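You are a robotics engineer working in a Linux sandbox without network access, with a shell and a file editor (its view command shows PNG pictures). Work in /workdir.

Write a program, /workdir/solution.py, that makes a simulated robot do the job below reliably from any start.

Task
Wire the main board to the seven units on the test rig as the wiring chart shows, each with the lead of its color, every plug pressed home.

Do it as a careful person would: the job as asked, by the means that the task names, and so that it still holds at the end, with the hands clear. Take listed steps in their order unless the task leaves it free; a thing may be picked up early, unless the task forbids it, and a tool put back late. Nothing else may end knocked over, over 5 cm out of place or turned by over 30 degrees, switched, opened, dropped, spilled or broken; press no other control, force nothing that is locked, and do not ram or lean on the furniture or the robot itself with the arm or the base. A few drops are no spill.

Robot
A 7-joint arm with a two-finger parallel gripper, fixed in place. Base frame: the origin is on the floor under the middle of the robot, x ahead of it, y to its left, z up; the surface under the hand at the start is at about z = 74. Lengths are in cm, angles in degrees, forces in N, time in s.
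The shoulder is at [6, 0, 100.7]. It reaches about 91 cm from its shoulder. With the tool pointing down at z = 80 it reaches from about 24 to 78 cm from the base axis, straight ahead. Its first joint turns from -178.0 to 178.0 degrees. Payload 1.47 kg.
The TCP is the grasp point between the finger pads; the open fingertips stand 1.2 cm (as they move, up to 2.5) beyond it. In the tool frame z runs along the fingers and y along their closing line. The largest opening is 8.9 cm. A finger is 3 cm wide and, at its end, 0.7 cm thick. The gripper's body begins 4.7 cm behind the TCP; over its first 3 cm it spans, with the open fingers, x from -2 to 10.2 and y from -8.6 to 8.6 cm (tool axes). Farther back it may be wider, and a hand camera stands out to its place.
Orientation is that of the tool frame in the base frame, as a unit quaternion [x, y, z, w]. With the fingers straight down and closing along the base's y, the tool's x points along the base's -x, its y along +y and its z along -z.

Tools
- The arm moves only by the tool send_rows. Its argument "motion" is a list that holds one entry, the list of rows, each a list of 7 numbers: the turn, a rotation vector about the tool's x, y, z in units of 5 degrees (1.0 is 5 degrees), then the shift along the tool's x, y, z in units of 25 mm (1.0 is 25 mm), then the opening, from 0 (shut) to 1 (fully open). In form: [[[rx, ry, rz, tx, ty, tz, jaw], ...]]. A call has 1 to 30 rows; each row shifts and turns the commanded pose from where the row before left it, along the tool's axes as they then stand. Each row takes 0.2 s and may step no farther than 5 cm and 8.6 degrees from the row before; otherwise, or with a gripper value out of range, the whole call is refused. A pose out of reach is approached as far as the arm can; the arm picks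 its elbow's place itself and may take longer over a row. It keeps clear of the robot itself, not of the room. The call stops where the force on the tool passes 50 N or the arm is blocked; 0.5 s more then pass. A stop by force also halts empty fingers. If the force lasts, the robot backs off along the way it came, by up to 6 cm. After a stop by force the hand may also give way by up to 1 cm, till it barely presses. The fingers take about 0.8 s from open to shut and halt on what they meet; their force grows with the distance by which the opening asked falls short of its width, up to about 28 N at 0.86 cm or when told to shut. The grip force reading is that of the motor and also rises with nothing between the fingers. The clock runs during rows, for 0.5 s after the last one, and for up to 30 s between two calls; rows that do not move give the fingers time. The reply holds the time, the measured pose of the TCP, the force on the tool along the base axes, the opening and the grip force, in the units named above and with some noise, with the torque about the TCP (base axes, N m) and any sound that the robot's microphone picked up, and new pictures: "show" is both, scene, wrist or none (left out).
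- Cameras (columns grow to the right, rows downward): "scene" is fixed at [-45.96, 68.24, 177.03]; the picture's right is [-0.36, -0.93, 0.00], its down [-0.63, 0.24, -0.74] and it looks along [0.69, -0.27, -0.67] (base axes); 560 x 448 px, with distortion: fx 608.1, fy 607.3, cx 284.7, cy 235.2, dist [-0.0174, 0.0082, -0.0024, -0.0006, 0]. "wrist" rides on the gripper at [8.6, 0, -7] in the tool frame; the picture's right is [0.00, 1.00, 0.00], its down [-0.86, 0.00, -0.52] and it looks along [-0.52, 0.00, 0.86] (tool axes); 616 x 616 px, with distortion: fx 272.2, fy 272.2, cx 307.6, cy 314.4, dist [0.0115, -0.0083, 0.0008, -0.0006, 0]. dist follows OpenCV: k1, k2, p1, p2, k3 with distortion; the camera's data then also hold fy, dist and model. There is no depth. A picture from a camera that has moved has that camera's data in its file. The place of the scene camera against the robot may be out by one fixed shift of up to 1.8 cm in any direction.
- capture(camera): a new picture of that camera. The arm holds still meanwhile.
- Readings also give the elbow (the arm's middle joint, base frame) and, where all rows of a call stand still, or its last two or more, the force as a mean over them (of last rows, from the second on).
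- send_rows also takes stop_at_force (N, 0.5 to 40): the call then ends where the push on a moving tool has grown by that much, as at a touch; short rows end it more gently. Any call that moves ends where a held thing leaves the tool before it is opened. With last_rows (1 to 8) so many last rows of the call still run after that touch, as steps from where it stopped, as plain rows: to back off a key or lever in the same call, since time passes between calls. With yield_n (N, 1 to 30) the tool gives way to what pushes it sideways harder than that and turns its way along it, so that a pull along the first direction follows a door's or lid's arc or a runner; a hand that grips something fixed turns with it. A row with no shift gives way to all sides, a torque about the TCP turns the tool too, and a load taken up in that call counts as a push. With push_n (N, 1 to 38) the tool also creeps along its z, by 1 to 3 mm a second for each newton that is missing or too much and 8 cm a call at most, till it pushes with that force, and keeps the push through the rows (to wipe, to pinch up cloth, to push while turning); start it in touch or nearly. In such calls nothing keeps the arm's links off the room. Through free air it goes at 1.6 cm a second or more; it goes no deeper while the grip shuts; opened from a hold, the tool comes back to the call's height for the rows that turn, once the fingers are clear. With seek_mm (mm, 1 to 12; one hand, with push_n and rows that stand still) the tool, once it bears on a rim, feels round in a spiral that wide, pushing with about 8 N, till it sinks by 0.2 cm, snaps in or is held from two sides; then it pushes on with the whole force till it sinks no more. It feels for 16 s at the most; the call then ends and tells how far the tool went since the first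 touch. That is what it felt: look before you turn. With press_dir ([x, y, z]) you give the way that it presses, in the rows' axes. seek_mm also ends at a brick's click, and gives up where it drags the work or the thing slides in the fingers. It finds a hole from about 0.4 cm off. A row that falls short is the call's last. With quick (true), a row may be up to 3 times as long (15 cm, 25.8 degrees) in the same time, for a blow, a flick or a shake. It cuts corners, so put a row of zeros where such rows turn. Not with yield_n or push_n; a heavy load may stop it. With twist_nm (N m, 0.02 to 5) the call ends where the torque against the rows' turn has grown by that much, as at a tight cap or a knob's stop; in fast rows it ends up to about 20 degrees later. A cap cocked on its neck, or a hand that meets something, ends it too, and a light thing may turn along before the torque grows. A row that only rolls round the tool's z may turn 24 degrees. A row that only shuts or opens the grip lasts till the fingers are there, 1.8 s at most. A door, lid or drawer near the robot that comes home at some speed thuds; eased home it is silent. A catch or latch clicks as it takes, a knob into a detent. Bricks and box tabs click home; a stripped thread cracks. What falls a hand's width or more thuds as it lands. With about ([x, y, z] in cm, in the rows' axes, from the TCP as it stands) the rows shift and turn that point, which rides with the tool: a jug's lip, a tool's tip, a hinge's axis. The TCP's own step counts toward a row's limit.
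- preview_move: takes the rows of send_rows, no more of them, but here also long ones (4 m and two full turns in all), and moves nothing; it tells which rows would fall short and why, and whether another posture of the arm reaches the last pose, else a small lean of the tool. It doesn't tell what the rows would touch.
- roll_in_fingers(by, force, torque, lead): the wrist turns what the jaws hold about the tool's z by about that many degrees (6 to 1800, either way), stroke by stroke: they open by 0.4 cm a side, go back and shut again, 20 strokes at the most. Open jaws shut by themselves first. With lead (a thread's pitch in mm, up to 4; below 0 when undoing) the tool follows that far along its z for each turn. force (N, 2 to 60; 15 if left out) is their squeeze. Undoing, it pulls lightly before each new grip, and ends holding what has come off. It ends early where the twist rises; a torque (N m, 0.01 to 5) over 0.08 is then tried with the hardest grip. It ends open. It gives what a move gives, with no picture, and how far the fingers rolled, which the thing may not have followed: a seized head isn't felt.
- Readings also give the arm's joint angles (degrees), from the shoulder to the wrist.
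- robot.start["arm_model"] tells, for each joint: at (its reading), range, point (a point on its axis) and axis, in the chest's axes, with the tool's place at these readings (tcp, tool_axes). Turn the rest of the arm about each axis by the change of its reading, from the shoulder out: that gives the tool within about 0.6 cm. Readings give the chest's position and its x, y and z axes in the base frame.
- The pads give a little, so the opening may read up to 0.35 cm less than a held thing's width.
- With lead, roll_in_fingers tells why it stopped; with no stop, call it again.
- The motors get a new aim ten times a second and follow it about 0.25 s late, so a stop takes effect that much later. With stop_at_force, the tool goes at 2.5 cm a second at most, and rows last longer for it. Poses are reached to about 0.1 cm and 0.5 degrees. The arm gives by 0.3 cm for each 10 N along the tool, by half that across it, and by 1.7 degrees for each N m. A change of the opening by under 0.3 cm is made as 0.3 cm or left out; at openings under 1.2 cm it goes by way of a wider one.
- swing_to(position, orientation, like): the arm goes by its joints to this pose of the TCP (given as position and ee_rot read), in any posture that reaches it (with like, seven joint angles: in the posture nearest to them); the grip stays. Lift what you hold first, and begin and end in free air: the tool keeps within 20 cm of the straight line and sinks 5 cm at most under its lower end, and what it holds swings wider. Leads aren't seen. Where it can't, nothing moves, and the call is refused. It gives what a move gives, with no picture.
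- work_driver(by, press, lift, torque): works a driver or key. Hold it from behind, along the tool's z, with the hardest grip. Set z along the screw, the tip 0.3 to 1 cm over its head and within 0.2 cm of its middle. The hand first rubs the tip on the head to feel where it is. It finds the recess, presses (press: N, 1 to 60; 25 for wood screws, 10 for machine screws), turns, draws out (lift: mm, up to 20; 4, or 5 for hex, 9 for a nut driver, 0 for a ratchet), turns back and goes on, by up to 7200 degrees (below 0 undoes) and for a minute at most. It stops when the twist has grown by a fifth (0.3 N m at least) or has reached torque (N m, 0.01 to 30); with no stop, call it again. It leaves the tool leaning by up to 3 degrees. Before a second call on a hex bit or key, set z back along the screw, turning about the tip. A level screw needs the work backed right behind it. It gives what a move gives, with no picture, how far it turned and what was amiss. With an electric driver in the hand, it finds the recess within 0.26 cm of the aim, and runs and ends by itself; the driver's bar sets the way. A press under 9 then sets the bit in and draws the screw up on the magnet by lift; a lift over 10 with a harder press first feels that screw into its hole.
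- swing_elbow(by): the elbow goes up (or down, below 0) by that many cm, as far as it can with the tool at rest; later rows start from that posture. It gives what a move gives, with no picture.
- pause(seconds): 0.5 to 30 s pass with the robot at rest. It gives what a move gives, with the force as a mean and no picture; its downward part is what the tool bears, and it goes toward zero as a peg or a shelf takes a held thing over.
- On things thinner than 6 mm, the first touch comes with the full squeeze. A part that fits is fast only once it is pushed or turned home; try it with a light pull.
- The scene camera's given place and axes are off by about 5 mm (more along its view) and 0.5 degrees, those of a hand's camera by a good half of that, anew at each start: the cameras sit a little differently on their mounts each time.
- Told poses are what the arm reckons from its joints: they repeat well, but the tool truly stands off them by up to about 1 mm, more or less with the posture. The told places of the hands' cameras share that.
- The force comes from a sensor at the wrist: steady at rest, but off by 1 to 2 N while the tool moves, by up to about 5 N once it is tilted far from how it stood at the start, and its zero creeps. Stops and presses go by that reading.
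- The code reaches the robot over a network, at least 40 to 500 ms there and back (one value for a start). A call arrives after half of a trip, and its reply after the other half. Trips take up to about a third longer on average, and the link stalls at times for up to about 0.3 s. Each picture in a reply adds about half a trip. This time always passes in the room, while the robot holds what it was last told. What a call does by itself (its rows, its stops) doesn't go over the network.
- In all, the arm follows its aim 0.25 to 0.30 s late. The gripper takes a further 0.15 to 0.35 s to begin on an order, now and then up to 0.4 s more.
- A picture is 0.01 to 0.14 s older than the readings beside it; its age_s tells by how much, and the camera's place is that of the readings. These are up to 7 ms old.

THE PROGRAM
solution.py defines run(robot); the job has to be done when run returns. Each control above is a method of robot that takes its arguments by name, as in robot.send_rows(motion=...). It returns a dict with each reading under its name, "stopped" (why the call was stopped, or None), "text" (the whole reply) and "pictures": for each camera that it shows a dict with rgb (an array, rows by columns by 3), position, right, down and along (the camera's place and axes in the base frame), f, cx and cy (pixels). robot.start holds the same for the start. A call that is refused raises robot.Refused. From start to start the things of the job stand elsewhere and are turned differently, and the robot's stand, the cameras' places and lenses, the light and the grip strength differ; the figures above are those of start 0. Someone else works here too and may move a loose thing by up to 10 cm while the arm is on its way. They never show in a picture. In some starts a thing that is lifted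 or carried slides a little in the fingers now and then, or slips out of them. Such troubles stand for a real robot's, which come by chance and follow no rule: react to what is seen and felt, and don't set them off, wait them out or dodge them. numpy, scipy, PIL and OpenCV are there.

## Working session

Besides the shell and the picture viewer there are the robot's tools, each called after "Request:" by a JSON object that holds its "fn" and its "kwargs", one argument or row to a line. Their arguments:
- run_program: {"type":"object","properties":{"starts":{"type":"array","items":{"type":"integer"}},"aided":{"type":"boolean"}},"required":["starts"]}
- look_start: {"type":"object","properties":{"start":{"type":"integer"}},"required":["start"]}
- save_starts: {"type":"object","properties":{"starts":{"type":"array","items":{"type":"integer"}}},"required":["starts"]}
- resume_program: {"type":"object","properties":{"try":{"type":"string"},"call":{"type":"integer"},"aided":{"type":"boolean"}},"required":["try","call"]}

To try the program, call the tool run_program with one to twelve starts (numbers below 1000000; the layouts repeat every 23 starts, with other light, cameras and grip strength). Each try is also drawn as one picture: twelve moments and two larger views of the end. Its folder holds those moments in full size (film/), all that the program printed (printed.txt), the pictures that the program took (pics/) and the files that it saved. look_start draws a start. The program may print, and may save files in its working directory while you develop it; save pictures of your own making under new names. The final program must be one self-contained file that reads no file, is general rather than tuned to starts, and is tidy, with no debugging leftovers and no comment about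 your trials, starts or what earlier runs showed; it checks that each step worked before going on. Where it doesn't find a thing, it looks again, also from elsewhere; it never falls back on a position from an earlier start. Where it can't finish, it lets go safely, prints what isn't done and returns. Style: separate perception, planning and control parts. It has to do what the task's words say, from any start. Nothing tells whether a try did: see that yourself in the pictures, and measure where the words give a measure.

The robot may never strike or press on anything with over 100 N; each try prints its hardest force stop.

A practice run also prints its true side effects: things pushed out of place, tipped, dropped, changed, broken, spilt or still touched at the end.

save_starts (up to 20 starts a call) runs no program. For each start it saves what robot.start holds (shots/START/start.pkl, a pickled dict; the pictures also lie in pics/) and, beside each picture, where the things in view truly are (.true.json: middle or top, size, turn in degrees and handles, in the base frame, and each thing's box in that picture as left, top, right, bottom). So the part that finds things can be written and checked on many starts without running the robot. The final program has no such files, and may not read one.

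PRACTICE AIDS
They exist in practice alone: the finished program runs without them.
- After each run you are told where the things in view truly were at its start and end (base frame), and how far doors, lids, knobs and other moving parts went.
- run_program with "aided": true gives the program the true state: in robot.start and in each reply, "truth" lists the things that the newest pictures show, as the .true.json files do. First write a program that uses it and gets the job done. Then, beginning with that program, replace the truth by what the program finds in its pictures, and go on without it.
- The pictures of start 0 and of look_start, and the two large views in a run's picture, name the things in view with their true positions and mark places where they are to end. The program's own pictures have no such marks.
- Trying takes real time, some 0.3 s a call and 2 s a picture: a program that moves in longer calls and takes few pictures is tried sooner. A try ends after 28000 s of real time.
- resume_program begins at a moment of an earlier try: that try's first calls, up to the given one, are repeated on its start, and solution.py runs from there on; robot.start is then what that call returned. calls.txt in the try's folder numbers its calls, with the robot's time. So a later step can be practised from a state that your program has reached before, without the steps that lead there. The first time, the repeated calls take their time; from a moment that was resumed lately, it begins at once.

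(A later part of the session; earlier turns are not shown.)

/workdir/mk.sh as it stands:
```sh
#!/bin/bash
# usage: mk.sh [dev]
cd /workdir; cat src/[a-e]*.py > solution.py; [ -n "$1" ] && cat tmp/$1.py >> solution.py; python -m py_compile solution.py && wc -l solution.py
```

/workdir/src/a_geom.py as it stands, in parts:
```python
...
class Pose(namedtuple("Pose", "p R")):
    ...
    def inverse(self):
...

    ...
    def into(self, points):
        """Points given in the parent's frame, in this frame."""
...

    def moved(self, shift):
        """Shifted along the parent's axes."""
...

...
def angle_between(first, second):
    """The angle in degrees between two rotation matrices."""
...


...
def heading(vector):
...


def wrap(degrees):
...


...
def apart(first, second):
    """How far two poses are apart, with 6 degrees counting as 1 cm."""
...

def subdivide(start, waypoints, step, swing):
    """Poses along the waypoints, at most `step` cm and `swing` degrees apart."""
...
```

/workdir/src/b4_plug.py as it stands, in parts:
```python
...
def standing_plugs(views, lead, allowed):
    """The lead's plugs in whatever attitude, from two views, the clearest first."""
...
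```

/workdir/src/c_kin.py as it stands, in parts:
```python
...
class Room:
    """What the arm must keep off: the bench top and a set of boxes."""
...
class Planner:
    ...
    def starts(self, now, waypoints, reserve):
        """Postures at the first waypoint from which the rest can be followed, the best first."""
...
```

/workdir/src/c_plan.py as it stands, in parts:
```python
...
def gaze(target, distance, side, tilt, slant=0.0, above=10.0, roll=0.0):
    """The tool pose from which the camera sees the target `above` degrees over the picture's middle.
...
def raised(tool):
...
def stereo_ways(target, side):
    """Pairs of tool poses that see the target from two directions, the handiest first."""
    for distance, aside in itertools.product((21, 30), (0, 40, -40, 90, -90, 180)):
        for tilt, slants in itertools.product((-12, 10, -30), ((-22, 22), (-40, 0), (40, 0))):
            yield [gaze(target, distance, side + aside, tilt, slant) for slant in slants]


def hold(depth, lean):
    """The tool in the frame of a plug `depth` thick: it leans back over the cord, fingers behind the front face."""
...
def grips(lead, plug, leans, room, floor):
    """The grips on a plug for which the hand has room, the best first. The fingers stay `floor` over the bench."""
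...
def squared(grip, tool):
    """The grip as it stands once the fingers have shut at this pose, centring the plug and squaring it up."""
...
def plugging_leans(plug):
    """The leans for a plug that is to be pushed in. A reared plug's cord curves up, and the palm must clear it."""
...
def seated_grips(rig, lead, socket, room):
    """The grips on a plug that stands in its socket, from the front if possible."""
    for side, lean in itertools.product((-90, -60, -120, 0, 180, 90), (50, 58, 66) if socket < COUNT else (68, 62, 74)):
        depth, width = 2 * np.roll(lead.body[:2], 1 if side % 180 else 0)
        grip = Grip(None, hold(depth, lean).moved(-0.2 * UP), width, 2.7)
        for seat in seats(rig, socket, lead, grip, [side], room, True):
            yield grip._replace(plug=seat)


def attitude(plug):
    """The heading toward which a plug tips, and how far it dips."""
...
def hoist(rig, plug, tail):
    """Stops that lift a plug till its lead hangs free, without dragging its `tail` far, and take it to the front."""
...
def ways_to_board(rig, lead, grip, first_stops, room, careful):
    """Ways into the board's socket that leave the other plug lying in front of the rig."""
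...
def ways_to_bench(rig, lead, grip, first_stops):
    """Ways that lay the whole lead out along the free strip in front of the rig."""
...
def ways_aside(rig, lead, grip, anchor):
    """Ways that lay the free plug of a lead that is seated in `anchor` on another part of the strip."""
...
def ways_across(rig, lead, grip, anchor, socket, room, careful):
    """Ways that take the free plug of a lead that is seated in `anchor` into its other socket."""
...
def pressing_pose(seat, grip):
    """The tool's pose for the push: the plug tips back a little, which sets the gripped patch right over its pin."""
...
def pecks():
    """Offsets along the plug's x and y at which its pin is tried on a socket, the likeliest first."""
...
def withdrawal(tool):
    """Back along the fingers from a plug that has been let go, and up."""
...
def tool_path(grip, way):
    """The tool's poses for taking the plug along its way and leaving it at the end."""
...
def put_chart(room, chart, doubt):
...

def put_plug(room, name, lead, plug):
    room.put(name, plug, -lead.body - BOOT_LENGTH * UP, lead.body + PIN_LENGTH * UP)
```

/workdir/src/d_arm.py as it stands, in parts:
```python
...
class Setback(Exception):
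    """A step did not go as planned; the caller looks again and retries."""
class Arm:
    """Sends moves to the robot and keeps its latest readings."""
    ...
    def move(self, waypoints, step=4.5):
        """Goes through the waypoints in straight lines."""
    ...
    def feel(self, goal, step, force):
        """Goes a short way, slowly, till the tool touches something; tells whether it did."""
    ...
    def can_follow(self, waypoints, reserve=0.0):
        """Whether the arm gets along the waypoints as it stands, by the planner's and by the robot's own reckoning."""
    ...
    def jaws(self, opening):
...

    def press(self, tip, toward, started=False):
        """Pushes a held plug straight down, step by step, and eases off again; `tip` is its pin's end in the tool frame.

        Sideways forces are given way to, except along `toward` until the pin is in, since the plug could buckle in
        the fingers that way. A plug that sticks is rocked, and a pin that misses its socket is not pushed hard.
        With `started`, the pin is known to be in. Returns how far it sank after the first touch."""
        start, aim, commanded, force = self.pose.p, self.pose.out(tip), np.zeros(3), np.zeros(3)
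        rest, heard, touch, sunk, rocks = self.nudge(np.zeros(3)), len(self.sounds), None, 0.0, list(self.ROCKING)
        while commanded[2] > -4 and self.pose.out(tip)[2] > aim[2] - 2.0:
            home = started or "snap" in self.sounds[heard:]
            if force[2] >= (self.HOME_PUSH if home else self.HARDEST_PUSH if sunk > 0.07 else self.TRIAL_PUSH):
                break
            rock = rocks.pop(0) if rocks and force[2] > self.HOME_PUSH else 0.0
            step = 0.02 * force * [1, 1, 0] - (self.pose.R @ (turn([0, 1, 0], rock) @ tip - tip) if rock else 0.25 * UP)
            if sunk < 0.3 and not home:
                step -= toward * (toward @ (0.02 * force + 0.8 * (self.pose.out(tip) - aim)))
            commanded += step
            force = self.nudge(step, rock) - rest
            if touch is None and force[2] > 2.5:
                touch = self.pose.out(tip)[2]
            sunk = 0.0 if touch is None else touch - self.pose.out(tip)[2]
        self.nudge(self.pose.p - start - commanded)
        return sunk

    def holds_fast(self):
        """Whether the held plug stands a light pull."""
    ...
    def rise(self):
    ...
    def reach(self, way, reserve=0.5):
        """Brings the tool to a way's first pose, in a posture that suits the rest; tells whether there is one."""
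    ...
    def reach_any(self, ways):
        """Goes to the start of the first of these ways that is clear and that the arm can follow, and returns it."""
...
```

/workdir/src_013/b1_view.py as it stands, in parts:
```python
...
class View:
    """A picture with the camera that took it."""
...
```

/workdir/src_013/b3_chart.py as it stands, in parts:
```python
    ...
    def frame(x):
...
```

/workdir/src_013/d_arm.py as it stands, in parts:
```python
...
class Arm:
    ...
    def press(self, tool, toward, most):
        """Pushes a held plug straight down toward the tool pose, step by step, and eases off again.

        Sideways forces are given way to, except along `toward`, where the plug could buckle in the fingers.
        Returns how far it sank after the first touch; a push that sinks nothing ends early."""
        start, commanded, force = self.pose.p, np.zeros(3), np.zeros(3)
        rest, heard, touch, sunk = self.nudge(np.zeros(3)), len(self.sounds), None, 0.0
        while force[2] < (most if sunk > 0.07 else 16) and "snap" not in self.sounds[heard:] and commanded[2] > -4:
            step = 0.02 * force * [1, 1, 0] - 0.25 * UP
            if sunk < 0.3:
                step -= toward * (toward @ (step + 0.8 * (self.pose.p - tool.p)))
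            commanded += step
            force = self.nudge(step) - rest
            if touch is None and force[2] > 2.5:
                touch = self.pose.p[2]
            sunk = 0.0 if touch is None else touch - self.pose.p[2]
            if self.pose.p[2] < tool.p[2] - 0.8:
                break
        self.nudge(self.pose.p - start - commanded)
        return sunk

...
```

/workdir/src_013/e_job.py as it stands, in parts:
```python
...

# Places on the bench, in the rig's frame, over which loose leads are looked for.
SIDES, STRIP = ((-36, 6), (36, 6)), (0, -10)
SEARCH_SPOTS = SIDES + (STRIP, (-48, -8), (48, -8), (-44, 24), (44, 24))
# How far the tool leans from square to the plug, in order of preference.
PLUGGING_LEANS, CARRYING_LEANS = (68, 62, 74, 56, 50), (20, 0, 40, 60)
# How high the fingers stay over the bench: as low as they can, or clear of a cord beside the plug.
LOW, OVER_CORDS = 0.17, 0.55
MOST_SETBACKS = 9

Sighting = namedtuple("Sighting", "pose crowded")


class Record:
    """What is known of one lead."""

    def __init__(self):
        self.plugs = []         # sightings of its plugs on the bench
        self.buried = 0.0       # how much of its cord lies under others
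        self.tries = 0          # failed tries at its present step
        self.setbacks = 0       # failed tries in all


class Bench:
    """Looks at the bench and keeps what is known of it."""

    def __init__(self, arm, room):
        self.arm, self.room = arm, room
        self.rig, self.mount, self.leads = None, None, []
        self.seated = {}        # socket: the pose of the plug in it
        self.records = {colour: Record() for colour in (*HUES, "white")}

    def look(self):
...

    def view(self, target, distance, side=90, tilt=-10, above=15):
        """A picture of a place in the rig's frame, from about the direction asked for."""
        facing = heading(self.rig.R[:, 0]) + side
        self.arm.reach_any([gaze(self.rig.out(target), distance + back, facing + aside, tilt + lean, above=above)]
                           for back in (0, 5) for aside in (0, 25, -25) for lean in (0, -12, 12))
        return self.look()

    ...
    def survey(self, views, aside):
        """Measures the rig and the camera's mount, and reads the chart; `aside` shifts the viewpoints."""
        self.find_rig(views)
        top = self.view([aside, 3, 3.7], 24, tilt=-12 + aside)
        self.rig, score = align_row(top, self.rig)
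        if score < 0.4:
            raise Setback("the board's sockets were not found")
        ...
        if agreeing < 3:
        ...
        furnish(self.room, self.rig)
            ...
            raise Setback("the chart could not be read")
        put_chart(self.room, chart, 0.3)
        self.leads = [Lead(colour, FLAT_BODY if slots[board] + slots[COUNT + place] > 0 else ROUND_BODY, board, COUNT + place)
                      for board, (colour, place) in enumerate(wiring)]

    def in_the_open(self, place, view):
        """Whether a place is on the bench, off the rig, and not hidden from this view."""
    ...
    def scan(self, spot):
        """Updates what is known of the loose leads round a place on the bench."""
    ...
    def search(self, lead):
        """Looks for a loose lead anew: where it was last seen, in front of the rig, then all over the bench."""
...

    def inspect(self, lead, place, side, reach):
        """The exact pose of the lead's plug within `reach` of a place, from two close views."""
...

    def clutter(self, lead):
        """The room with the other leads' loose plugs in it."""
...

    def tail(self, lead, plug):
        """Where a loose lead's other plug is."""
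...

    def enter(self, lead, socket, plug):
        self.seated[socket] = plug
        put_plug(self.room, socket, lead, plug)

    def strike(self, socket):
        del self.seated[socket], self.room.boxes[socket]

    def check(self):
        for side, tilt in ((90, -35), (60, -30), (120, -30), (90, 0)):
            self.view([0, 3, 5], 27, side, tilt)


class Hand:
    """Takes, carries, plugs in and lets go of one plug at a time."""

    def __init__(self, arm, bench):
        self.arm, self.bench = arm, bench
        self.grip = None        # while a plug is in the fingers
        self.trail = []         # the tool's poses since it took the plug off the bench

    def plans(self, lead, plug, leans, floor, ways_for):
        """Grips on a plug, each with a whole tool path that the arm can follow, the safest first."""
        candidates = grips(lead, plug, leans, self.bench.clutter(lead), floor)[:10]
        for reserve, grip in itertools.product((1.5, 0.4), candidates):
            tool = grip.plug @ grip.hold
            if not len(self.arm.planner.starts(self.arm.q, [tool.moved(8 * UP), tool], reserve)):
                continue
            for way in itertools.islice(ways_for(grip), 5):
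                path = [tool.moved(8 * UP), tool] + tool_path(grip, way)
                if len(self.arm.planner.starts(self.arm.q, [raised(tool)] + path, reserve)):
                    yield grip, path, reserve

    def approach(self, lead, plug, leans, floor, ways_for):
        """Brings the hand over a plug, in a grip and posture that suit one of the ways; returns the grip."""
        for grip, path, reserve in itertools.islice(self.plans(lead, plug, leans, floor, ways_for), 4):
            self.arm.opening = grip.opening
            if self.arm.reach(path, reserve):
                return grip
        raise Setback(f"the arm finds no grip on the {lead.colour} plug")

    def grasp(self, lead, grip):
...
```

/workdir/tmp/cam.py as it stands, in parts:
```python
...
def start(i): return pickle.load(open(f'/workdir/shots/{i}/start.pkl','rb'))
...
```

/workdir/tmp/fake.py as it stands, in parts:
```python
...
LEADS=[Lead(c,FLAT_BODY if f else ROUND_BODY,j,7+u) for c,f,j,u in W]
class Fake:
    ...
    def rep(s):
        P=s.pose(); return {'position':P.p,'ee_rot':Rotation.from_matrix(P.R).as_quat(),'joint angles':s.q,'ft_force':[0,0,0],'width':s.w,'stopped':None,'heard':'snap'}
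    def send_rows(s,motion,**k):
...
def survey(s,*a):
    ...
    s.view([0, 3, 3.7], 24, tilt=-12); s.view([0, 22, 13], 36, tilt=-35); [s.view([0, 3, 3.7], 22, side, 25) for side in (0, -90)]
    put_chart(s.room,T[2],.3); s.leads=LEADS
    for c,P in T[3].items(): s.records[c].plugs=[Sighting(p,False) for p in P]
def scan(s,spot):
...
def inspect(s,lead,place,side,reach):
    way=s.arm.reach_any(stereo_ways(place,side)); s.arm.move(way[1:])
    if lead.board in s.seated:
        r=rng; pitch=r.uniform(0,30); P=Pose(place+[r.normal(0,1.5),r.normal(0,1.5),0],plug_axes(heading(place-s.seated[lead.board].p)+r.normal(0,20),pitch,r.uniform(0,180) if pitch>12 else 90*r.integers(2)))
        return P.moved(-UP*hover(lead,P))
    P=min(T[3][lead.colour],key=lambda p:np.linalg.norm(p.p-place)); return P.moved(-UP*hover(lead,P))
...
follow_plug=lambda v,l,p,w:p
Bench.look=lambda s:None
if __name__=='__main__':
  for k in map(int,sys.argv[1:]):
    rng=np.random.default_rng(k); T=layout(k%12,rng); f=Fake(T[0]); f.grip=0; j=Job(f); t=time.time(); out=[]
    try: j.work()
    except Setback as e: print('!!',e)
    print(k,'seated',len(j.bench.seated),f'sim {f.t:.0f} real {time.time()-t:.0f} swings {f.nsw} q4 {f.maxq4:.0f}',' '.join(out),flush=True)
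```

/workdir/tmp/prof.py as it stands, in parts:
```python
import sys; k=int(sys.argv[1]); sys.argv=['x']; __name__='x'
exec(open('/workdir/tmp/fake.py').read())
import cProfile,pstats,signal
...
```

```bash
cd /workdir; python - <<'E'
def sub(s,a,b):
    assert s.count(a)==1,(s.count(a),a)
    return s.replace(a,b)
f='/workdir/src/d_arm.py'; s=open(f).read()
s=sub(s,'''    def press(self, tip, toward, started=False):
        """Pushes a held plug straight down, step by step, and eases off again; `tip` is its pin's end in the tool frame.
''','''    def press(self, tip, aim, toward, started=False):
        """Pushes a held plug's pin (`tip`, in the tool frame) down toward `aim`, step by step, and eases off again.
''')
s=sub(s,'''        start, aim, commanded, force = self.pose.p, self.pose.out(tip), np.zeros(3), np.zeros(3)''','''        start, commanded, force = self.pose.p, np.zeros(3), np.zeros(3)''')
s=sub(s,'aim[2] - 2.0','aim[2] - 0.8')
open(f,'w').write(s)

f='/workdir/src/e_job.py'; s=open(f).read()
i,j=s.index('# Places on the bench'),s.index('class Bench:')
s=s[:i]+'''# Places on the bench, in the rig's frame, over which loose leads are looked for.
SIDES, STRIP = ((-36, 6), (36, 6)), (0, -10)
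SEARCH_SPOTS = SIDES + (STRIP, (-48, -8), (48, -8), (-44, 24), (44, 24))
# How far the tool leans from square to a plug that is only carried, in order of preference.
CARRYING_LEANS = (20, 0, 40, 60)
# How high the fingers stay over the bench: as low as they can, or clear of a cord beside the plug.
LOW, OVER_CORDS = 0.17, 0.55
# A seated plug that stands higher than this is pressed again.
PROUD = 0.15
MOST_STEPS = 16

Sighting = namedtuple("Sighting", "pose crowded")


class Record:
    """What is known of one lead."""

    def __init__(self):
        self.plugs = []         # sightings of its free plugs
        self.buried = 0.0       # how much of its cord lies under others
        self.tries = 0          # steps since one of its plugs last went in or came out
        self.steps = 0          # steps in all


'''+s[j:]
s=sub(s,'''    def view(self, target, distance, side=90, tilt=-10, above=15):''','''    def view(self, target, distance, side=90, tilt=-10, rolls=(0,)):''')
s=sub(s,'''        self.arm.reach_any([gaze(self.rig.out(target), distance + back, facing + aside, tilt + lean, above=above)]
                           for back in (0, 5) for aside in (0, 25, -25) for lean in (0, -12, 12))
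''','''        self.arm.reach_any([gaze(self.rig.out(target), distance + back, facing + aside, tilt + lean, above=15, roll=roll)]
                           for back in (0, 5) for aside in (0, 25, -25) for lean in (0, -12, 12) for roll in rolls)
''')
s=sub(s,'''        put_chart(self.room, chart, 0.3)
''','''        put_chart(self.room, chart, 0.3)
        self.arm.planner.arches.put("arches", self.rig, [-25, -3, 0], [25, 15, 16])
''')
i,j=s.index('    def inspect('),s.index('    def clutter(')
s=s[:i]+'''    def inspect(self, lead, place, side, allowed):
        """The exact pose of the lead's plug nearest to a place, from two close views; None if there is none."""
        for _ in range(3):
            way = self.arm.reach_any(stereo_ways(place, side))
            views = [self.look()]
            self.arm.move(way[1:])
            views.append(self.look())
            found = standing_plugs(views, lead, allowed)
            if not found:
                side += 50
                continue
            plug = min(found, key=lambda pose: np.linalg.norm(pose.p - place))
            if np.linalg.norm(plug.p - place) < 8:
                return plug
            place = plug.p
        return None

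    def loose_plug(self, lead, seen):
        """The exact pose of a loose lead's plug that was seen from afar; it may have been moved since."""
        side = heading(seen.R[:, 2]) + 30 * (self.records[lead.colour].tries % 3)
        plug = self.inspect(lead, seen.p, side,
                            lambda point, view: np.linalg.norm(point - seen.p) < 12 and self.in_the_open(point, view))
        if plug is None:
            raise Setback(f"the {lead.colour} plug is not where it was")
        return plug

    def free_plug(self, lead):
        """The exact pose of a half-connected lead's free plug, in front of the rig or on it; None if it isn't found."""
        record, anchor = self.records[lead.colour], self.seated[self.ends(lead)[0]]
        along = self.rig.into(anchor.p)[0]
        outward = np.sign(anchor.R[:, 0] @ self.rig.R[:, 0] + 2 * np.sign(SOCKETS[lead.board, 0])) or 1
        spots = [(along - 14 * outward, -13, 1), (along + 12 * outward, -13, 1), (along - 9, 3, 3), (along + 9, 3, 3)]
        for place in [plug.pose.p for plug in record.plugs[:1]] + list(self.rig.out(spots)):
            with contextlib.suppress(Setback):
                plug = self.inspect(lead, place, heading(place - anchor.p) + 40 * (record.tries % 3),
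                                    lambda point, view: 2.5 < np.linalg.norm(point - anchor.p) < 32)
                if plug is not None:
                    record.plugs = [Sighting(plug, False)]
                    return plug
        record.plugs = []
        return None

'''+s[j:]
i=s.index('    def enter(')
s=s[:i]+'''    def enter(self, lead, socket, plug):
        self.seated[socket] = plug
        put_plug(self.room, socket, lead, plug)
        self.records[lead.colour].plugs, self.records[lead.colour].tries = [], 0

    def strike(self, lead, socket):
        del self.seated[socket], self.room.boxes[socket]
        self.records[lead.colour].plugs, self.records[lead.colour].tries = [], 0

    def check(self):
        """Looks at the seated plugs. Those that have come out are struck off; those that stand proud are returned."""
        views = []
        for along, distance, tilt in ((-11, 24, -56), (0, 24, -56), (11, 24, -56), (8, 30, -12), (-8, 30, -12)):
            with contextlib.suppress(Setback):
                views.append(self.view([along, 2.5, 5], distance, tilt=tilt, rolls=(0, 180, 90, -90)))
        if len(views) < 2:
            raise Setback("the plugs could not be checked")
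        mouths = [(index, slot) for view in views for index, _, slot in spot_mouths(view, self.rig, 0.2)]
        proud = []
        for lead in self.leads:
            for socket in self.ends(lead):
                pose, quality = fit_seated(views, lead, self.seated[socket])
                bare = mouths.count((socket, lead.body is FLAT_BODY))
                if quality < 0.1 + 0.2 * bare and (bare or lead.colour != "white"):
                    self.strike(lead, socket)
                elif pose.p[2] > self.seated[socket].p[2] + PROUD:
                    proud.append((lead, socket))
        return proud


class Hand:
    """Takes, carries, plugs in and lets go of one plug at a time."""

    def __init__(self, arm, bench):
        self.arm, self.bench = arm, bench
        self.grip = None        # while a plug is in the fingers
        self.trail = []         # the tool's poses since it took the plug off the bench

    def plans(self, lead, plug, leans, floor, ways_for):
        """Grips on a plug, each with a whole tool path that the arm can follow, the safest first."""
        candidates = grips(lead, plug, leans, self.bench.clutter(lead), floor)[:10]
        for reserve, grip in itertools.product((1.5, 0.4), candidates):
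            tool = grip.plug @ grip.hold
            if not len(self.arm.planner.starts(self.arm.q, [tool.moved(8 * UP), tool], reserve)):
                continue
            for way in itertools.islice(ways_for(grip), 5):
                path = [tool.moved(8 * UP), tool] + tool_path(grip, way)
                if len(self.arm.planner.starts(self.arm.q, [raised(tool)] + path, reserve)):
                    yield grip, path, reserve

    def take(self, lead, plug, leans, floor, ways_for):
        """Takes a free plug in a grip and posture that suit one of the ways; tells whether there are any."""
        for grip, path, reserve in itertools.islice(self.plans(lead, plug, leans, floor, ways_for), 4):
            self.arm.opening = grip.opening
            if self.arm.reach(path, reserve):
                self.grasp(lead, grip)
                return True
        return False

    def grasp(self, lead, grip):
        """Closes in on a free plug, following it if it has shifted, and shuts the fingers on it."""
        def followed():
            seen = follow_plug(self.bench.look(), lead, grip.plug, grip.width)
            if seen is None:
                raise Setback(f"the {lead.colour} plug is not where it was")
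            return grip._replace(plug=seen)

        self.arm.move([(grip.plug @ grip.hold).moved(2.4 * UP)], step=2.0)
        grip = followed()
        if self.arm.feel(grip.plug @ grip.hold, 0.5, 8):
            raise Setback(f"something is in the way of the {lead.colour} plug")
        grip = followed()
        offset = (grip.plug @ grip.hold).inverse() @ self.arm.pose
        if np.linalg.norm(offset.p) > 0.2 or angle_between(offset.R, np.eye(3)) > 6:
            self.arm.move([grip.plug @ grip.hold])
        self.shut(lead, grip, 0.17)
        self.trail = [self.arm.pose]

    def take_seated(self, lead, socket, ways_for):
        """Takes hold of a plug in its socket, in a grip and posture that suit one of the ways."""
        for grip in seated_grips(self.bench.rig, lead, socket, self.bench.room):
            tool, self.arm.opening = grip.plug @ grip.hold, grip.opening
            if any(self.arm.reach([tool.at([0, 0, -6]), tool] + tool_path(grip, way)) for way in ways_for(grip)):
                if self.arm.feel(tool, 0.5, 8):
                    self.arm.move(withdrawal(self.arm.pose), step=3.0)
                    continue
                return self.shut(lead, grip, 0.7)
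        raise Setback(f"the arm finds no grip on the seated {lead.colour} plug")

    def shut(self, lead, grip, tolerance):
        self.arm.jaws(0)
        if not -0.17 < self.arm.width - grip.width < tolerance:
            raise Setback(f"the fingers did not close squarely on the {lead.colour} plug")
        self.grip = squared(grip, self.arm.pose)

    def carry(self, ways):
        """Takes the held plug along a way that the arm can follow, to just over its end, and returns that end."""
        ways = list(ways)
        for reserve, way in itertools.product((0.0, -1.5), ways):
            path = tool_path(self.grip, way)
            if self.arm.can_follow(path, reserve):
                poses = subdivide(self.arm.pose, path[:len(way) - 1], 3.0, 8.0)
                try:
                    self.arm.move(poses)
                finally:
                    if self.trail:
                        self.trail += poses[:np.argmin([apart(pose, self.arm.pose) for pose in poses]) + 1]
                if not self.holding():
                    raise Setback("the plug slipped from the fingers")
                return way[-1]
        raise Setback("the arm finds no way on with the plug")

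    def holding(self):
        return self.grip is not None and self.arm.width > self.grip.width - 0.25

    def insert(self, seat):
        """Tries the held plug's pin on the socket till it sinks in and is fast; tells whether it snapped home."""
        tool, tip = pressing_pose(seat, self.grip), self.grip.hold.into(PIN_TIP)
        self.arm.move([tool.moved(UP * (PIN_LENGTH + 1.0))], step=2.5)
        self.arm.feel(tool.moved(UP * 0.3), 0.16, 3)
        clear = UP * (self.arm.pose.p[2] - tool.p[2] + 0.3)
        for offset in pecks():
            aim = tool.moved(seat.R[:, :2] @ offset)
            self.arm.move([self.arm.pose.moved(UP * (aim.p + clear - self.arm.pose.p)), aim.moved(clear)])
            heard = len(self.arm.sounds)
            sunk = self.arm.press(tip, aim.out(tip), seat.R[:, 0])
            if "snap" in self.arm.sounds[heard:]:
                return True
            if sunk > 0.4 and self.arm.holds_fast():
                return False
            if sunk > 0.3 or not self.holding():
                break
        raise Setback("the plug did not go into its socket")

    def press_again(self, lead, socket):
        """Takes a plug that is in its socket and pushes it home."""
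        self.take_seated(lead, socket, lambda grip: [[grip.plug]])
        self.arm.press(self.grip.hold.into(PIN_TIP), self.grip.plug.out(PIN_TIP), self.grip.plug.R[:, 0], started=True)
        self.let_go()

    def let_go(self):
        """Opens the fingers and draws them back along their length."""
        self.arm.jaws(self.arm.width + 0.8)
        self.grip, self.trail = None, []
        self.arm.move(withdrawal(self.arm.pose), step=3.0)

    def set_down(self, tool):
        """Lowers the held plug onto the bench, lets go and lifts the hand."""
        self.arm.feel(tool, 0.5, 4)
        self.arm.jaws(self.arm.width + 1.6)
        self.grip, self.trail = None, []
        self.arm.move([self.arm.pose.moved(3 * UP), raised(self.arm.pose.moved(3 * UP))], step=3.0)

    def recover(self):
        """After a setback: a held plug goes back where it came from, and the hand goes up."""
        with contextlib.suppress(Setback):
            if self.holding() and self.trail:
                if len(self.trail) > 1:
                    self.arm.move([self.arm.pose.moved(2 * UP)], step=1.0)
                    self.arm.move(self.trail[:0:-1])
                return self.set_down(self.trail[0])
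        with contextlib.suppress(Setback):
            if self.arm.opening < 0.1:
                self.arm.jaws(max(self.arm.width + 1.0, 2.4))
            self.grip, self.trail = None, []
            if self.arm.pose.p[2] < BENCH_Z + 10:
                self.arm.move([self.arm.pose.at([0, 0, -1.5]).moved(2 * UP)], step=1.5)
            self.arm.rise()


class Job:
    """Surveys the rig and connects the leads one by one."""

    def __init__(self, robot):
        self.start_views = [View(picture) for picture in robot.start["pictures"].values()]
        self.room = Room()
        self.arm = Arm(robot, self.room)
        self.bench = Bench(self.arm, self.room)
        self.hand = Hand(self.arm, self.bench)

    def plug_in(self, lead, socket, ways_for):
        seat = self.hand.carry(ways_for(self.hand.grip))
        home = self.hand.insert(seat)
        self.bench.enter(lead, socket, seat)
        self.hand.let_go()
        if not home:
            self.hand.press_again(lead, socket)

    def lay_down(self, lead, ways_for):
        """Lays the held plug down in front of the rig, from where it is easy to take."""
        end = self.hand.carry(ways_for(self.hand.grip))
        self.hand.set_down(end @ self.hand.grip.hold)
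        self.bench.records[lead.colour].plugs = [Sighting(end, False)]

    def connect_board(self, lead):
        """Plugs a loose lead into the board, or lays it out first where neither plug can go there directly."""
        bench, record = self.bench, self.bench.records[lead.colour]
        if record.tries or not record.plugs:
            bench.search(lead)

        def lifted(grip):
            return hoist(bench.rig, grip.plug, bench.tail(lead, grip.plug))

        def to_board(grip):
            return ways_to_board(bench.rig, lead, grip, lifted(grip), self.room, record.tries < 3)

        def to_bench(grip):
            return ways_to_bench(bench.rig, lead, grip, lifted(grip))

        plugs = sorted(record.plugs, key=lambda plug: (plug.crowded, (-1) ** (record.tries // 2) * -plug.pose.R[:, 2] @ plug.pose.p))
        options = [(plug, plugging_leans(plug.pose), LOW, to_board) for plug in plugs
                   if record.tries % 3 < 2 and not (plug.crowded and record.tries % 3 == 0)]
        options += [(plug, CARRYING_LEANS, OVER_CORDS if plug.crowded else LOW, to_bench) for plug in plugs]
        for plug, leans, floor, ways_for in options:
            if any(self.hand.plans(lead, plug.pose, leans, floor, ways_for)):
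                if self.hand.take(lead, bench.loose_plug(lead, plug.pose), leans, floor, ways_for):
                    return self.plug_in(lead, lead.board, to_board) if ways_for is to_board else self.lay_down(lead, to_bench)
        raise Setback(f"no plug of the {lead.colour} lead can be taken")

    def connect_other_end(self, lead, anchor):
        """Takes a half-connected lead's free plug to its socket, or else to a better place, or else starts over."""
        bench, tries = self.bench, self.bench.records[lead.colour].tries
        socket = lead.board + lead.unit - anchor

        def across(grip):
            return ways_across(bench.rig, lead, grip, anchor, socket, self.room, tries < 3)

        def aside(grip):
            return ways_aside(bench.rig, lead, grip, anchor)

        plug = bench.free_plug(lead) if tries % 8 < 7 else None
        if plug is not None:
            if tries % 3 < 2 and self.hand.take(lead, plug, plugging_leans(plug), LOW, across):
                return self.plug_in(lead, socket, across)
            if self.hand.take(lead, plug, CARRYING_LEANS, OVER_CORDS if tries else LOW, aside):
                return self.lay_down(lead, aside)
        self.start_over(lead, anchor)

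    def start_over(self, lead, socket):
        """Pulls a half-connected lead out again and lays it out in front of the rig."""
        def to_bench(grip):
            return ways_to_bench(self.bench.rig, lead, grip, hoist(self.bench.rig, grip.plug, grip.plug.p))

        self.hand.take_seated(lead, socket, to_bench)
        self.bench.strike(lead, socket)
        self.lay_down(lead, to_bench)

    def next_lead(self):
        """A half-connected lead first, then one that lies in the way; the row is filled from its middle outward."""
        bench = self.bench
        filled = {socket for socket in bench.seated if socket < COUNT}

        def order(lead):
            record = bench.records[lead.colour]
            astray = any(abs(bench.rig.into(plug.pose.p)[0]) < 19 for plug in record.plugs)
            gap = bool(filled) and not filled & {lead.board - 1, lead.board + 1}
            hindered = record.buried > 0.25 or all(plug.crowded for plug in record.plugs)
            return not bench.ends(lead), record.tries // 4, not astray, gap, abs(lead.board - COUNT // 2) + 1.2 * hindered

        return min((lead for lead in self.unfinished() if bench.records[lead.colour].steps < MOST_STEPS),
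                   key=order, default=None)

    def unfinished(self):
        return [lead for lead in self.bench.leads if len(self.bench.ends(lead)) < 2]

    @contextlib.contextmanager
    def attempt(self, subject):
        """Runs a step; after a setback the hand lets go safely."""
        try:
            yield
        except Setback as setback:
            print(f"{subject}: {setback}")
            self.hand.recover()

    def connect_all(self):
        bench, stale = self.bench, set(SIDES)
        while (lead := self.next_lead()) is not None:
            record, ends, heard = bench.records[lead.colour], bench.ends(lead), len(self.arm.sounds)
            if stale and not ends:
                with self.attempt("bench"):
                    bench.scan(stale.pop())
                continue
            places = [bench.rig.into(plug.pose.p)[0] for plug in record.plugs] if not ends else []
            stale |= {side for side in SIDES if any(abs(along - side[0]) < 18 for along in places)}
            with self.attempt(f"{lead.colour} lead"):
                self.connect_other_end(lead, ends[0]) if ends else self.connect_board(lead)
            record.steps += 1
            record.tries += ends == bench.ends(lead)
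            if "pop" in self.arm.sounds[heard:]:
                with self.attempt("check"):
                    bench.check()

    def finish(self):
        """Connects all leads, then checks and mends till every plug is home; returns the plugs that are not."""
        proud = []
        for _ in range(4):
            for lead, socket in sorted(proud, key=lambda item: -item[1]):
                with self.attempt(f"{lead.colour} plug"):
                    self.hand.press_again(lead, socket)
            self.connect_all()
            with self.attempt("check"):
                proud = self.bench.check()
                if not proud and self.next_lead() is None:
                    break
        return proud

    def work(self):
        for aside in (0, 5, -5, 9):
            with self.attempt("rig"):
                self.bench.survey(self.start_views if aside in (0, 5) else [], aside)
                break
        else:
            return print("Not done: no lead is connected.")
        for lead, socket in self.finish():
            print(f"Not sure: a {lead.colour} plug may not be quite home.")
        for lead in self.unfinished():
            print(f"Not done: the {lead.colour} lead from J{lead.board + 1}.")


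def run(robot):
    Job(robot).work()
'''
open(f,'w').write(s)

f='/workdir/tmp/fake.py'; s=open(f).read()
s=sub(s,"'stopped':None,'heard':'snap'}","'stopped':None,'heard':'snap','text':''}\n    def preview_move(s,motion): return {'text':''}")
s=sub(s,"s.leads=LEADS\n","s.leads=LEADS; s.arm.planner.arches.put('arches', s.rig, [-25, -3, 0], [25, 15, 16])\n")
s=sub(s,"    if lead.board in s.seated:\n","    if lead.board in s.seated:\n        place=s.rig.out(np.r_[s.rig.into(place)[:2],1])\n")
s=sub(s,"Bench.look=lambda s:None","""Bench.look=lambda s:None
spot_mouths=lambda *a:[]
fit_seated=lambda v,l,seat:(seat.moved(UP*(rng.random()<.15)),1)
_ts=Hand.take_seated
def ts(s,lead,k,w): _ts(s,lead,k,w); g=s.grip; out.append(f"P{k}:{np.degrees(np.arctan2(g.hold.R[2,2],-g.hold.R[0,2])):.0f}/{wrap(attitude(s.bench.rig.inverse()@g.plug)[0]):.0f}")
Hand.take_seated=ts
_lg=Bench.view
def lg(s,t,d,*a,**k):
    _lg(s,t,d,*a,**k)
    if 'rolls' in k and k['tilt']<-40 and out.count('|')<3: c=s.rig.inverse()@s.arm.pose; out.extend([f"{c.out(CAMERA).round()}{c.R[2,0]:.1f}",'|'])
Bench.view=lg""")
open(f,'w').write(s)
E
./mk.sh; (timeout 550 python tmp/fake.py 0 1 2 3 4 5 > tmp/a.txt 2>&1 & timeout 550 python tmp/fake.py 6 7 8 9 10 11; wait; cat tmp/a.txt)
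```

```text
1748 solution.py
blue plug: the arm finds no grip on the seated blue plug
orange plug: the arm finds no grip on the seated orange plug
orange plug: the arm finds no grip on the seated orange plug
Not sure: a yellow plug may not be quite home.
Not sure: a green plug may not be quite home.
6 seated 14 sim 851 real 24 swings 74 q4 161 yelA:68/0 yelB:53/-90 purA:68/-180 purB:61/-90 whiA:56/0 whiB:54/-180 redA:68/-180 redB:53/-90 greA:68/0 greB:67/0 bluA:68/-180 bluB:50/-90 oraA:50/0 oraB:52/-90 [-11. -17.  18.]0.2 | [ -0. -17.  18.]0.2 | [ 11. -17.  18.]1.0 |
yellow lead: the arm finds no pose from which to look
orange plug: the arm finds no grip on the seated orange plug
yellow plug: the arm finds no grip on the seated yellow plug
white plug: the arm finds no grip on the seated white plug
Not sure: a blue plug may not be quite home.
Not sure: a red plug may not be quite home.
Not sure: a red plug may not be quite home.
7 seated 14 sim 866 real 22 swings 72 q4 160 yelA:68/0 yelB:53/-90 purA:68/-180 purB:56/-90 whiA:62/0 whiB:55/-180 redA:68/-180 redB:54/-90 greA:68/0 greB:53/-90 bluA:68/-180 bluB:59/-90 oraA:68/0 oraB:53/-90 [-11. -17.  18.]0.2 | [  0. -17.  18.]0.2 | [ 11. -17.  18.]1.0 | P13:74/-0
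yellow lead: the arm finds no pose from which to look
yellow lead: the arm finds no pose from which to look
yellow plug: the arm finds no grip on the seated yellow plug
blue plug: the arm finds no grip on the seated blue plug
red plug: the arm finds no grip on the seated red plug
8 seated 14 sim 886 real 24 swings 63 q4 164 yelR:-0/0 yelA:68/0 yelB:62/-90 purA:68/-180 purB:65/0 whiA:50/0 whiB:57/-180 redA:68/-180 redB:53/-90 greR:20/-180 greA:68/0 greB:20/-117 greB:66/-180 bluA:68/-180 bluB:55/-90 oraA:68/0 oraB:59/-90 [-11. -17.  18.]0.2 | [ -0. -17.  18.]1.0 | [ 11. -17.  18.]1.0 |
yellow lead: the arm finds no pose from which to look
yellow lead: the arm finds no pose from which to look
purple plug: the arm finds no grip on the seated purple plug
purple plug: the arm finds no grip on the seated purple plug
red plug: the arm finds no grip on the seated red plug
red plug: the arm finds no grip on the seated red plug
blue plug: the arm finds no grip on the seated blue plug
yellow plug: the arm finds no grip on the seated yellow plug
Not sure: a blue plug may not be quite home.
Not sure: a yellow plug may not be quite home.
9 seated 14 sim 875 real 27 swings 67 q4 167 yelR:-0/0 yelA:68/0 yelB:53/-90 purA:68/-180 purB:68/0 whiA:62/0 whiB:54/-90 redA:68/-180 redB:53/-90 greA:68/0 greB:65/-180 bluA:68/-180 bluB:56/-90 oraA:68/0 oraB:51/-90 [-11. -17.  18.]0.2 | [ -0. -17.  18.]1.0 | [ 11. -17.  18.]1.0 |
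yellow plug: the arm finds no grip on the seated yellow plug
orange plug: the arm finds no grip on the seated orange plug
purple plug: the arm finds no grip on the seated purple plug
white plug: the arm finds no grip on the seated white plug
Not sure: a blue plug may not be quite home.
Not sure: a blue plug may not be quite home.
Not sure: a yellow plug may not be quite home.
Not sure: a orange plug may not be quite home.
10 seated 14 sim 800 real 20 swings 56 q4 163 yelA:68/0 yelB:53/-90 purA:68/-180 purB:53/-90 whiA:50/0 whiB:58/-180 redA:68/-180 redB:53/-90 greA:68/0 greB:60/-90 bluA:68/-180 bluB:51/-90 oraA:68/0 oraB:54/-90 [-11. -17.  18.]0.2 | [  0. -17.  18.]1.0 | [ 11. -17.  18.]1.0 |
yellow lead: the arm finds no pose from which to look
yellow lead: the arm finds no pose from which to look
red lead: the arm finds no pose from which to look
red lead: the arm finds no pose from which to look
red lead: the arm finds no pose from which to look
red lead: the arm finds no pose from which to look
red lead: the arm finds no pose from which to look
red lead: the arm finds no pose from which to look
red lead: the arm finds no pose from which to look
red lead: the arm finds no pose from which to look
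red lead: the arm finds no pose from which to look
red lead: the arm finds no pose from which to look
red lead: the arm finds no pose from which to look
red lead: the arm finds no pose from which to look
red lead: the arm finds no pose from which to look
red lead: the arm finds no pose from which to look
red lead: the arm finds no pose from which to look
red lead: the arm finds no pose from which to look
green plug: the arm finds no grip on the seated green plug
orange plug: the arm finds no grip on the seated orange plug
purple plug: the arm finds no grip on the seated purple plug
yellow plug: the arm finds no grip on the seated yellow plug
orange plug: the arm finds no grip on the seated orange plug
yellow plug: the arm finds no grip on the seated yellow plug
green plug: the arm finds no grip on the seated green plug
purple plug: the arm finds no grip on the seated purple plug
blue plug: the arm finds no grip on the seated blue plug
Not sure: a purple plug may not be quite home.
Not sure: a purple plug may not be quite home.
Not done: the red lead from J2.
11 seated 12 sim 848 real 46 swings 72 q4 162 yelR:20/0 yelA:68/0 yelB:63/-90 purA:68/-180 purB:57/0 whiA:68/0 whiB:55/-90 greA:68/0 greB:53/-90 oraA:68/0 oraB:62/-90 bluA:68/-180 bluB:62/-90 [-11. -17.  18.]0.2 | [ -0. -17.  18.]1.0 | [ 11. -17.  18.]1.0 |
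red lead: the arm finds no pose from which to look
red lead: the arm finds no pose from which to look
yellow lead: the arm finds no pose from which to look
yellow lead: the arm finds no pose from which to look
yellow lead: the arm finds no pose from which to look
yellow lead: the arm finds no pose from which to look
yellow lead: the arm finds no pose from which to look
yellow lead: the arm finds no pose from which to look
yellow lead: the arm finds no pose from which to look
yellow lead: the arm finds no pose from which to look
yellow lead: the arm finds no pose from which to look
yellow lead: the arm finds no pose from which to look
yellow lead: the arm finds no pose from which to look
yellow lead: the arm finds no pose from which to look
yellow lead: the arm finds no pose from which to look
yellow lead: the arm finds no pose from which to look
yellow lead: the arm finds no pose from which to look
yellow lead: the arm finds no pose from which to look
orange plug: the arm finds no grip on the seated orange plug
blue plug: the arm finds no grip on the seated blue plug
green plug: the arm finds no grip on the seated green plug
red plug: the arm finds no grip on the seated red plug
Not done: the yellow lead from J4.
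0 seated 12 sim 916 real 51 swings 64 q4 167 redR:-0/-0 redA:68/-180 redB:56/-90 purR:40/-180 purR:20/-180 purR:20/-180 purA:68/-180 purB:54/-90 bluA:68/-180 bluB:58/-90 whiA:68/0 whiB:62/0 greA:68/0 greB:53/-90 oraA:68/0 oraB:54/-90 [-11. -17.  18.]0.2 | [ -0. -17.  18.]1.0 | [ 11. -17.  18.]1.0 | P11:68/-180
yellow plug: the arm finds no grip on the seated yellow plug
blue plug: the arm finds no grip on the seated blue plug
yellow plug: the arm finds no grip on the seated yellow plug
orange plug: the arm finds no grip on the seated orange plug
green plug: the arm finds no grip on the seated green plug
red plug: the arm finds no grip on the seated red plug
1 seated 14 sim 783 real 19 swings 50 q4 158 yelA:68/0 yelB:59/-90 purA:68/-180 purB:59/0 whiA:50/0 whiB:50/-90 redA:68/-180 redB:62/-90 greA:68/0 greB:58/0 bluA:68/-180 bluB:56/-90 oraA:68/0 oraB:52/-90 [-11. -17.  18.]0.2 | [ -0. -17.  18.]0.2 | [ 11. -17.  18.]1.0 |
white plug: the arm finds no grip on the seated white plug
orange plug: the arm finds no grip on the seated orange plug
green plug: the arm finds no grip on the seated green plug
orange plug: the arm finds no grip on the seated orange plug
yellow plug: the arm finds no grip on the seated yellow plug
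yellow plug: the arm finds no grip on the seated yellow plug
purple plug: the arm finds no grip on the seated purple plug
red plug: the arm finds no grip on the seated red plug
Not sure: a blue plug may not be quite home.
Not sure: a red plug may not be quite home.
Not sure: a green plug may not be quite home.
2 seated 14 sim 913 real 30 swings 77 q4 169 yelR:20/-180 yelA:68/0 yelB:53/-90 purA:68/-180 purB:62/0 whiA:68/0 whiB:53/-180 redA:62/-180 redB:58/-90 greA:68/0 greB:55/-90 bluA:68/-180 bluB:58/-90 oraA:68/0 oraB:50/-60 [-11. -17.  18.]0.2 | [ -0. -17.  18.]0.2 | [ 11. -17.  18.]1.0 | P13:68/-0
yellow lead: the arm finds no pose from which to look
red lead: the arm finds no pose from which to look
red lead: the arm finds no pose from which to look
red lead: no plug of the red lead can be taken
red lead: the arm finds no pose from which to look
red lead: the arm finds no pose from which to look
red lead: no plug of the red lead can be taken
red lead: the arm finds no pose from which to look
red lead: the arm finds no pose from which to look
red lead: no plug of the red lead can be taken
red lead: the arm finds no pose from which to look
red lead: the arm finds no pose from which to look
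red lead: no plug of the red lead can be taken
red lead: the arm finds no pose from which to look
red lead: the arm finds no pose from which to look
red lead: no plug of the red lead can be taken
red lead: the arm finds no pose from which to look
purple plug: the arm finds no grip on the seated purple plug
Not done: the red lead from J2.
3 seated 12 sim 725 real 43 swings 57 q4 162 yelA:50/0 yelB:50/-90 purA:68/-180 purB:57/-90 whiA:62/0 whiB:54/-90 greA:68/0 greB:65/-180 oraA:68/0 oraB:53/-90 bluA:68/-180 bluB:60/-90 [-11. -17.  18.]0.2 | [ -0. -17.  18.]1.0 | [ 11. -17.  18.]1.0 |
yellow lead: the arm finds no way on with the plug
purple lead: the arm finds no pose from which to look
red lead: the arm finds no pose from which to look
green lead: the arm finds no way on with the plug
yellow plug: the arm finds no grip on the seated yellow plug
orange plug: the arm finds no grip on the seated orange plug
yellow plug: the arm finds no grip on the seated yellow plug
red plug: the arm finds no grip on the seated red plug
orange plug: the arm finds no grip on the seated orange plug
blue plug: the arm finds no grip on the seated blue plug
red plug: the arm finds no grip on the seated red plug
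yellow plug: the arm finds no grip on the seated yellow plug
Not sure: a blue plug may not be quite home.
4 seated 14 sim 939 real 31 swings 65 q4 165 yelR:20/0 yelR:20/-180 yelA:68/0 yelB:59/-90 purA:68/-180 purB:55/0 whiA:68/0 whiB:56/-90 redA:68/-180 redB:56/-90 greA:68/0 greB:65/-180 bluA:68/-180 bluB:53/-90 oraA:68/0 oraB:53/-90 [-11. -17.  18.]0.2 | [  0. -17.  18.]1.0 | [ 11. -17.  18.]1.0 |
yellow lead: the arm finds no pose from which to look
yellow lead: the arm finds no pose from which to look
red lead: the arm finds no pose from which to look
green plug: the arm finds no grip on the seated green plug
5 seated 14 sim 874 real 31 swings 55 q4 159 yelR:-0/-180 yelA:68/0 yelB:56/-90 purA:68/-180 purB:67/0 whiR:20/-180 whiA:68/0 whiB:59/-180 redA:68/-180 redB:53/-90 greA:68/0 greB:67/-180 bluA:68/-180 bluB:56/-90 oraA:68/0 oraB:68/-60 [-11. -17.  18.]0.2 | [ -0. -17.  18.]1.0 | [ 11. -17.  18.]1.0 |
```

```bash
cd /workdir; python - <<'E'
def sub(s,a,b):
    assert s.count(a)==1,(s.count(a),a)
    return s.replace(a,b)
f='/workdir/src/c_plan.py'; s=open(f).read()
s=sub(s,'''    for side, lean in itertools.product((-90, -60, -120, 0, 180, 90),''','''    others = Room({name: box for name, box in room.boxes.items() if name != socket})
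    for side, lean in itertools.product((-90, -60, -120, 0, 180, 90),''')
s=sub(s,'grip, [side], room, True):','grip, [side], others, True):')
s=sub(s,'itertools.product((21, 30), (0, 40','itertools.product((21, 28, 35), (0, 40')
s=sub(s,'''def put_plug(''','''def put_arch(room, rig, lead):
    ends = SOCKETS[[lead.board, lead.unit], 0]
    room.put(lead.colour, rig, [ends.min() - 4, -2, 0], [ends.max() + 4, 13, 16])


def put_plug(''')
open(f,'w').write(s)
f='/workdir/src/e_job.py'; s=open(f).read()
s=sub(s,'''        self.arm.planner.arches.put("arches", self.rig, [-25, -3, 0], [25, 15, 16])
''','')
s=sub(s,'''        put_plug(self.room, socket, lead, plug)
''','''        put_plug(self.room, socket, lead, plug)
        if len(self.ends(lead)) == 2:
            put_arch(self.arm.planner.arches, self.rig, lead)
''')
open(f,'w').write(s)
f='/workdir/tmp/fake.py'; s=open(f).read()
s=sub(s,"; s.arm.planner.arches.put('arches', s.rig, [-25, -3, 0], [25, 15, 16])","")
s=s.replace("out.count('|')<3","0")
open(f,'w').write(s)
E
(timeout 550 python tmp/fake.py 0 1 2 3 4 5 > tmp/a.txt 2>&1 & timeout 550 python tmp/fake.py 6 7 8 9 10 11; wait; cat tmp/a.txt) | grep -v "Not sure" | uniq -c | cut -c4-
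```

```text
   1 6 seated 14 sim 871 real 26 swings 61 q4 151 yelA:68/0 yelB:53/-90 purA:68/-180 purB:61/-90 whiA:56/0 whiB:54/-180 redA:68/-180 redB:53/-90 greA:68/0 greB:67/0 bluA:68/-180 bluB:50/-90 oraA:50/0 oraB:52/-90 P8:68/-90 P12:68/-90 P6:50/-90
   1 7 seated 14 sim 878 real 24 swings 58 q4 155 yelA:68/0 yelB:53/-90 purA:68/-180 purB:56/-90 whiA:62/0 whiB:55/-180 redA:68/-180 redB:54/-90 greA:68/0 greB:53/-90 bluA:68/-180 bluB:59/-90 oraA:68/0 oraB:53/-90 P12:68/-90 P13:68/-90 P3:50/-90 P4:50/-90
   1 8 seated 14 sim 883 real 25 swings 56 q4 159 yelA:68/0 yelB:62/-90 purA:68/-180 purB:65/0 whiA:50/0 whiB:57/-180 redA:68/-180 redB:53/-90 greR:20/-180 greA:68/0 greB:20/-117 greB:66/-180 bluA:68/-180 bluB:55/-90 oraA:68/0 oraB:59/-90 P10:68/-90 P8:68/-90 P7:68/-90
   1 9 seated 14 sim 934 real 30 swings 65 q4 174 yelA:68/0 yelB:53/-90 purA:68/-180 purB:68/0 whiA:62/0 whiB:54/-90 redA:68/-180 redB:53/-90 greA:68/0 greB:65/-180 bluA:68/-180 bluB:56/-90 oraA:68/0 oraB:51/-90 P11:68/-90 P2:50/-90 P7:68/-90 P1:50/-90 P0:50/-90 P10:68/-90
   1 10 seated 14 sim 881 real 24 swings 62 q4 164 yelA:68/0 yelB:53/-90 purA:68/-180 purB:53/-90 whiA:50/0 whiB:58/-180 redA:68/-180 redB:53/-90 greA:68/0 greB:60/-90 bluA:68/-180 bluB:51/-90 oraA:68/0 oraB:54/-90 P3:50/-90 P12:68/-90 P11:68/-90 P4:50/-90
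   1 11 seated 14 sim 999 real 24 swings 60 q4 158 yelA:68/0 yelB:63/-90 purA:68/-180 purB:57/0 whiA:68/0 whiB:55/-90 redA:50/-180 redB:53/-90 greA:68/0 greB:62/-180 bluA:68/-180 bluB:62/-90 oraA:68/0 oraB:63/-90 P9:68/-90 P6:50/-90 P3:50/-90 P2:50/-90 P11:68/-90 P8:68/-90 P2:50/-90 P11:68/-90 P3:50/-90
   1 0 seated 14 sim 1066 real 48 swings 79 q4 161 redA:62/-180 redB:56/-90 purR:40/-180 purR:20/-180 purR:20/-180 purA:68/-180 purB:54/-90 yelA:68/0 yelB:58/-90 whiA:68/0 whiB:62/-180 greA:68/0 greB:53/-90 bluA:68/-180 bluB:54/-90 oraA:68/0 oraB:56/-60 P9:68/-90 P3:50/-90 P0:50/-90 P1:50/-90 P13:68/-90 P10:68/-90
   1 1 seated 14 sim 899 real 19 swings 51 q4 158 yelA:68/0 yelB:59/-90 purA:68/-180 purB:59/0 whiA:50/0 whiB:50/-90 redA:68/-180 redB:62/-90 greA:68/0 greB:58/0 bluA:68/-180 bluB:56/-90 oraA:68/0 oraB:52/-90 P3:50/-90 P0:50/-90 P3:50/-90 P12:68/-90 P5:50/-90 P1:50/-90
   1 2 seated 14 sim 1040 real 34 swings 69 q4 169 yelR:20/-180 yelA:68/0 yelB:53/-90 purA:68/-180 purB:62/0 whiA:68/0 whiB:53/-180 redA:62/-180 redB:58/-90 greA:68/0 greB:55/-90 bluA:68/-180 bluB:58/-90 oraA:68/0 oraB:50/-60 P9:68/-90 P6:50/-90 P5:50/-90 P6:50/-90 P13:68/-90 P10:68/-90 P3:50/-90 P2:50/-90 P1:50/-90
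   1 3 seated 14 sim 746 real 22 swings 49 q4 162 yelA:50/0 yelB:50/-90 purA:68/-180 purB:57/-90 whiA:62/0 whiB:54/-90 redA:68/-180 redB:53/-90 greA:68/0 greB:53/-90 bluA:68/-180 bluB:60/-90 oraA:68/0 oraB:55/-90
   1 yellow lead: the arm finds no way on with the plug
   1 green lead: the arm finds no way on with the plug
   1 4 seated 14 sim 1096 real 38 swings 76 q4 165 yelR:20/0 yelR:20/-180 yelA:68/0 yelB:59/-90 purA:68/-180 purB:55/0 whiA:68/0 whiB:56/-90 redA:68/-180 redB:56/-90 greA:68/0 greB:65/-180 bluA:68/-180 bluB:53/-90 oraA:68/0 oraB:53/-90 P10:68/-90 P6:50/-90 P10:68/-90 P7:68/-90 P12:68/-90 P8:68/-90 P7:68/-90 P3:50/-90
   1 5 seated 14 sim 820 real 21 swings 47 q4 157 yelA:68/0 yelB:56/-90 purA:68/-180 purB:67/0 whiR:20/-180 whiA:68/0 whiB:59/-180 redA:68/-180 redB:53/-90 greA:68/0 greB:67/-180 bluA:68/-180 bluB:56/-90 oraA:68/0 oraB:68/-60 P5:50/-90
```

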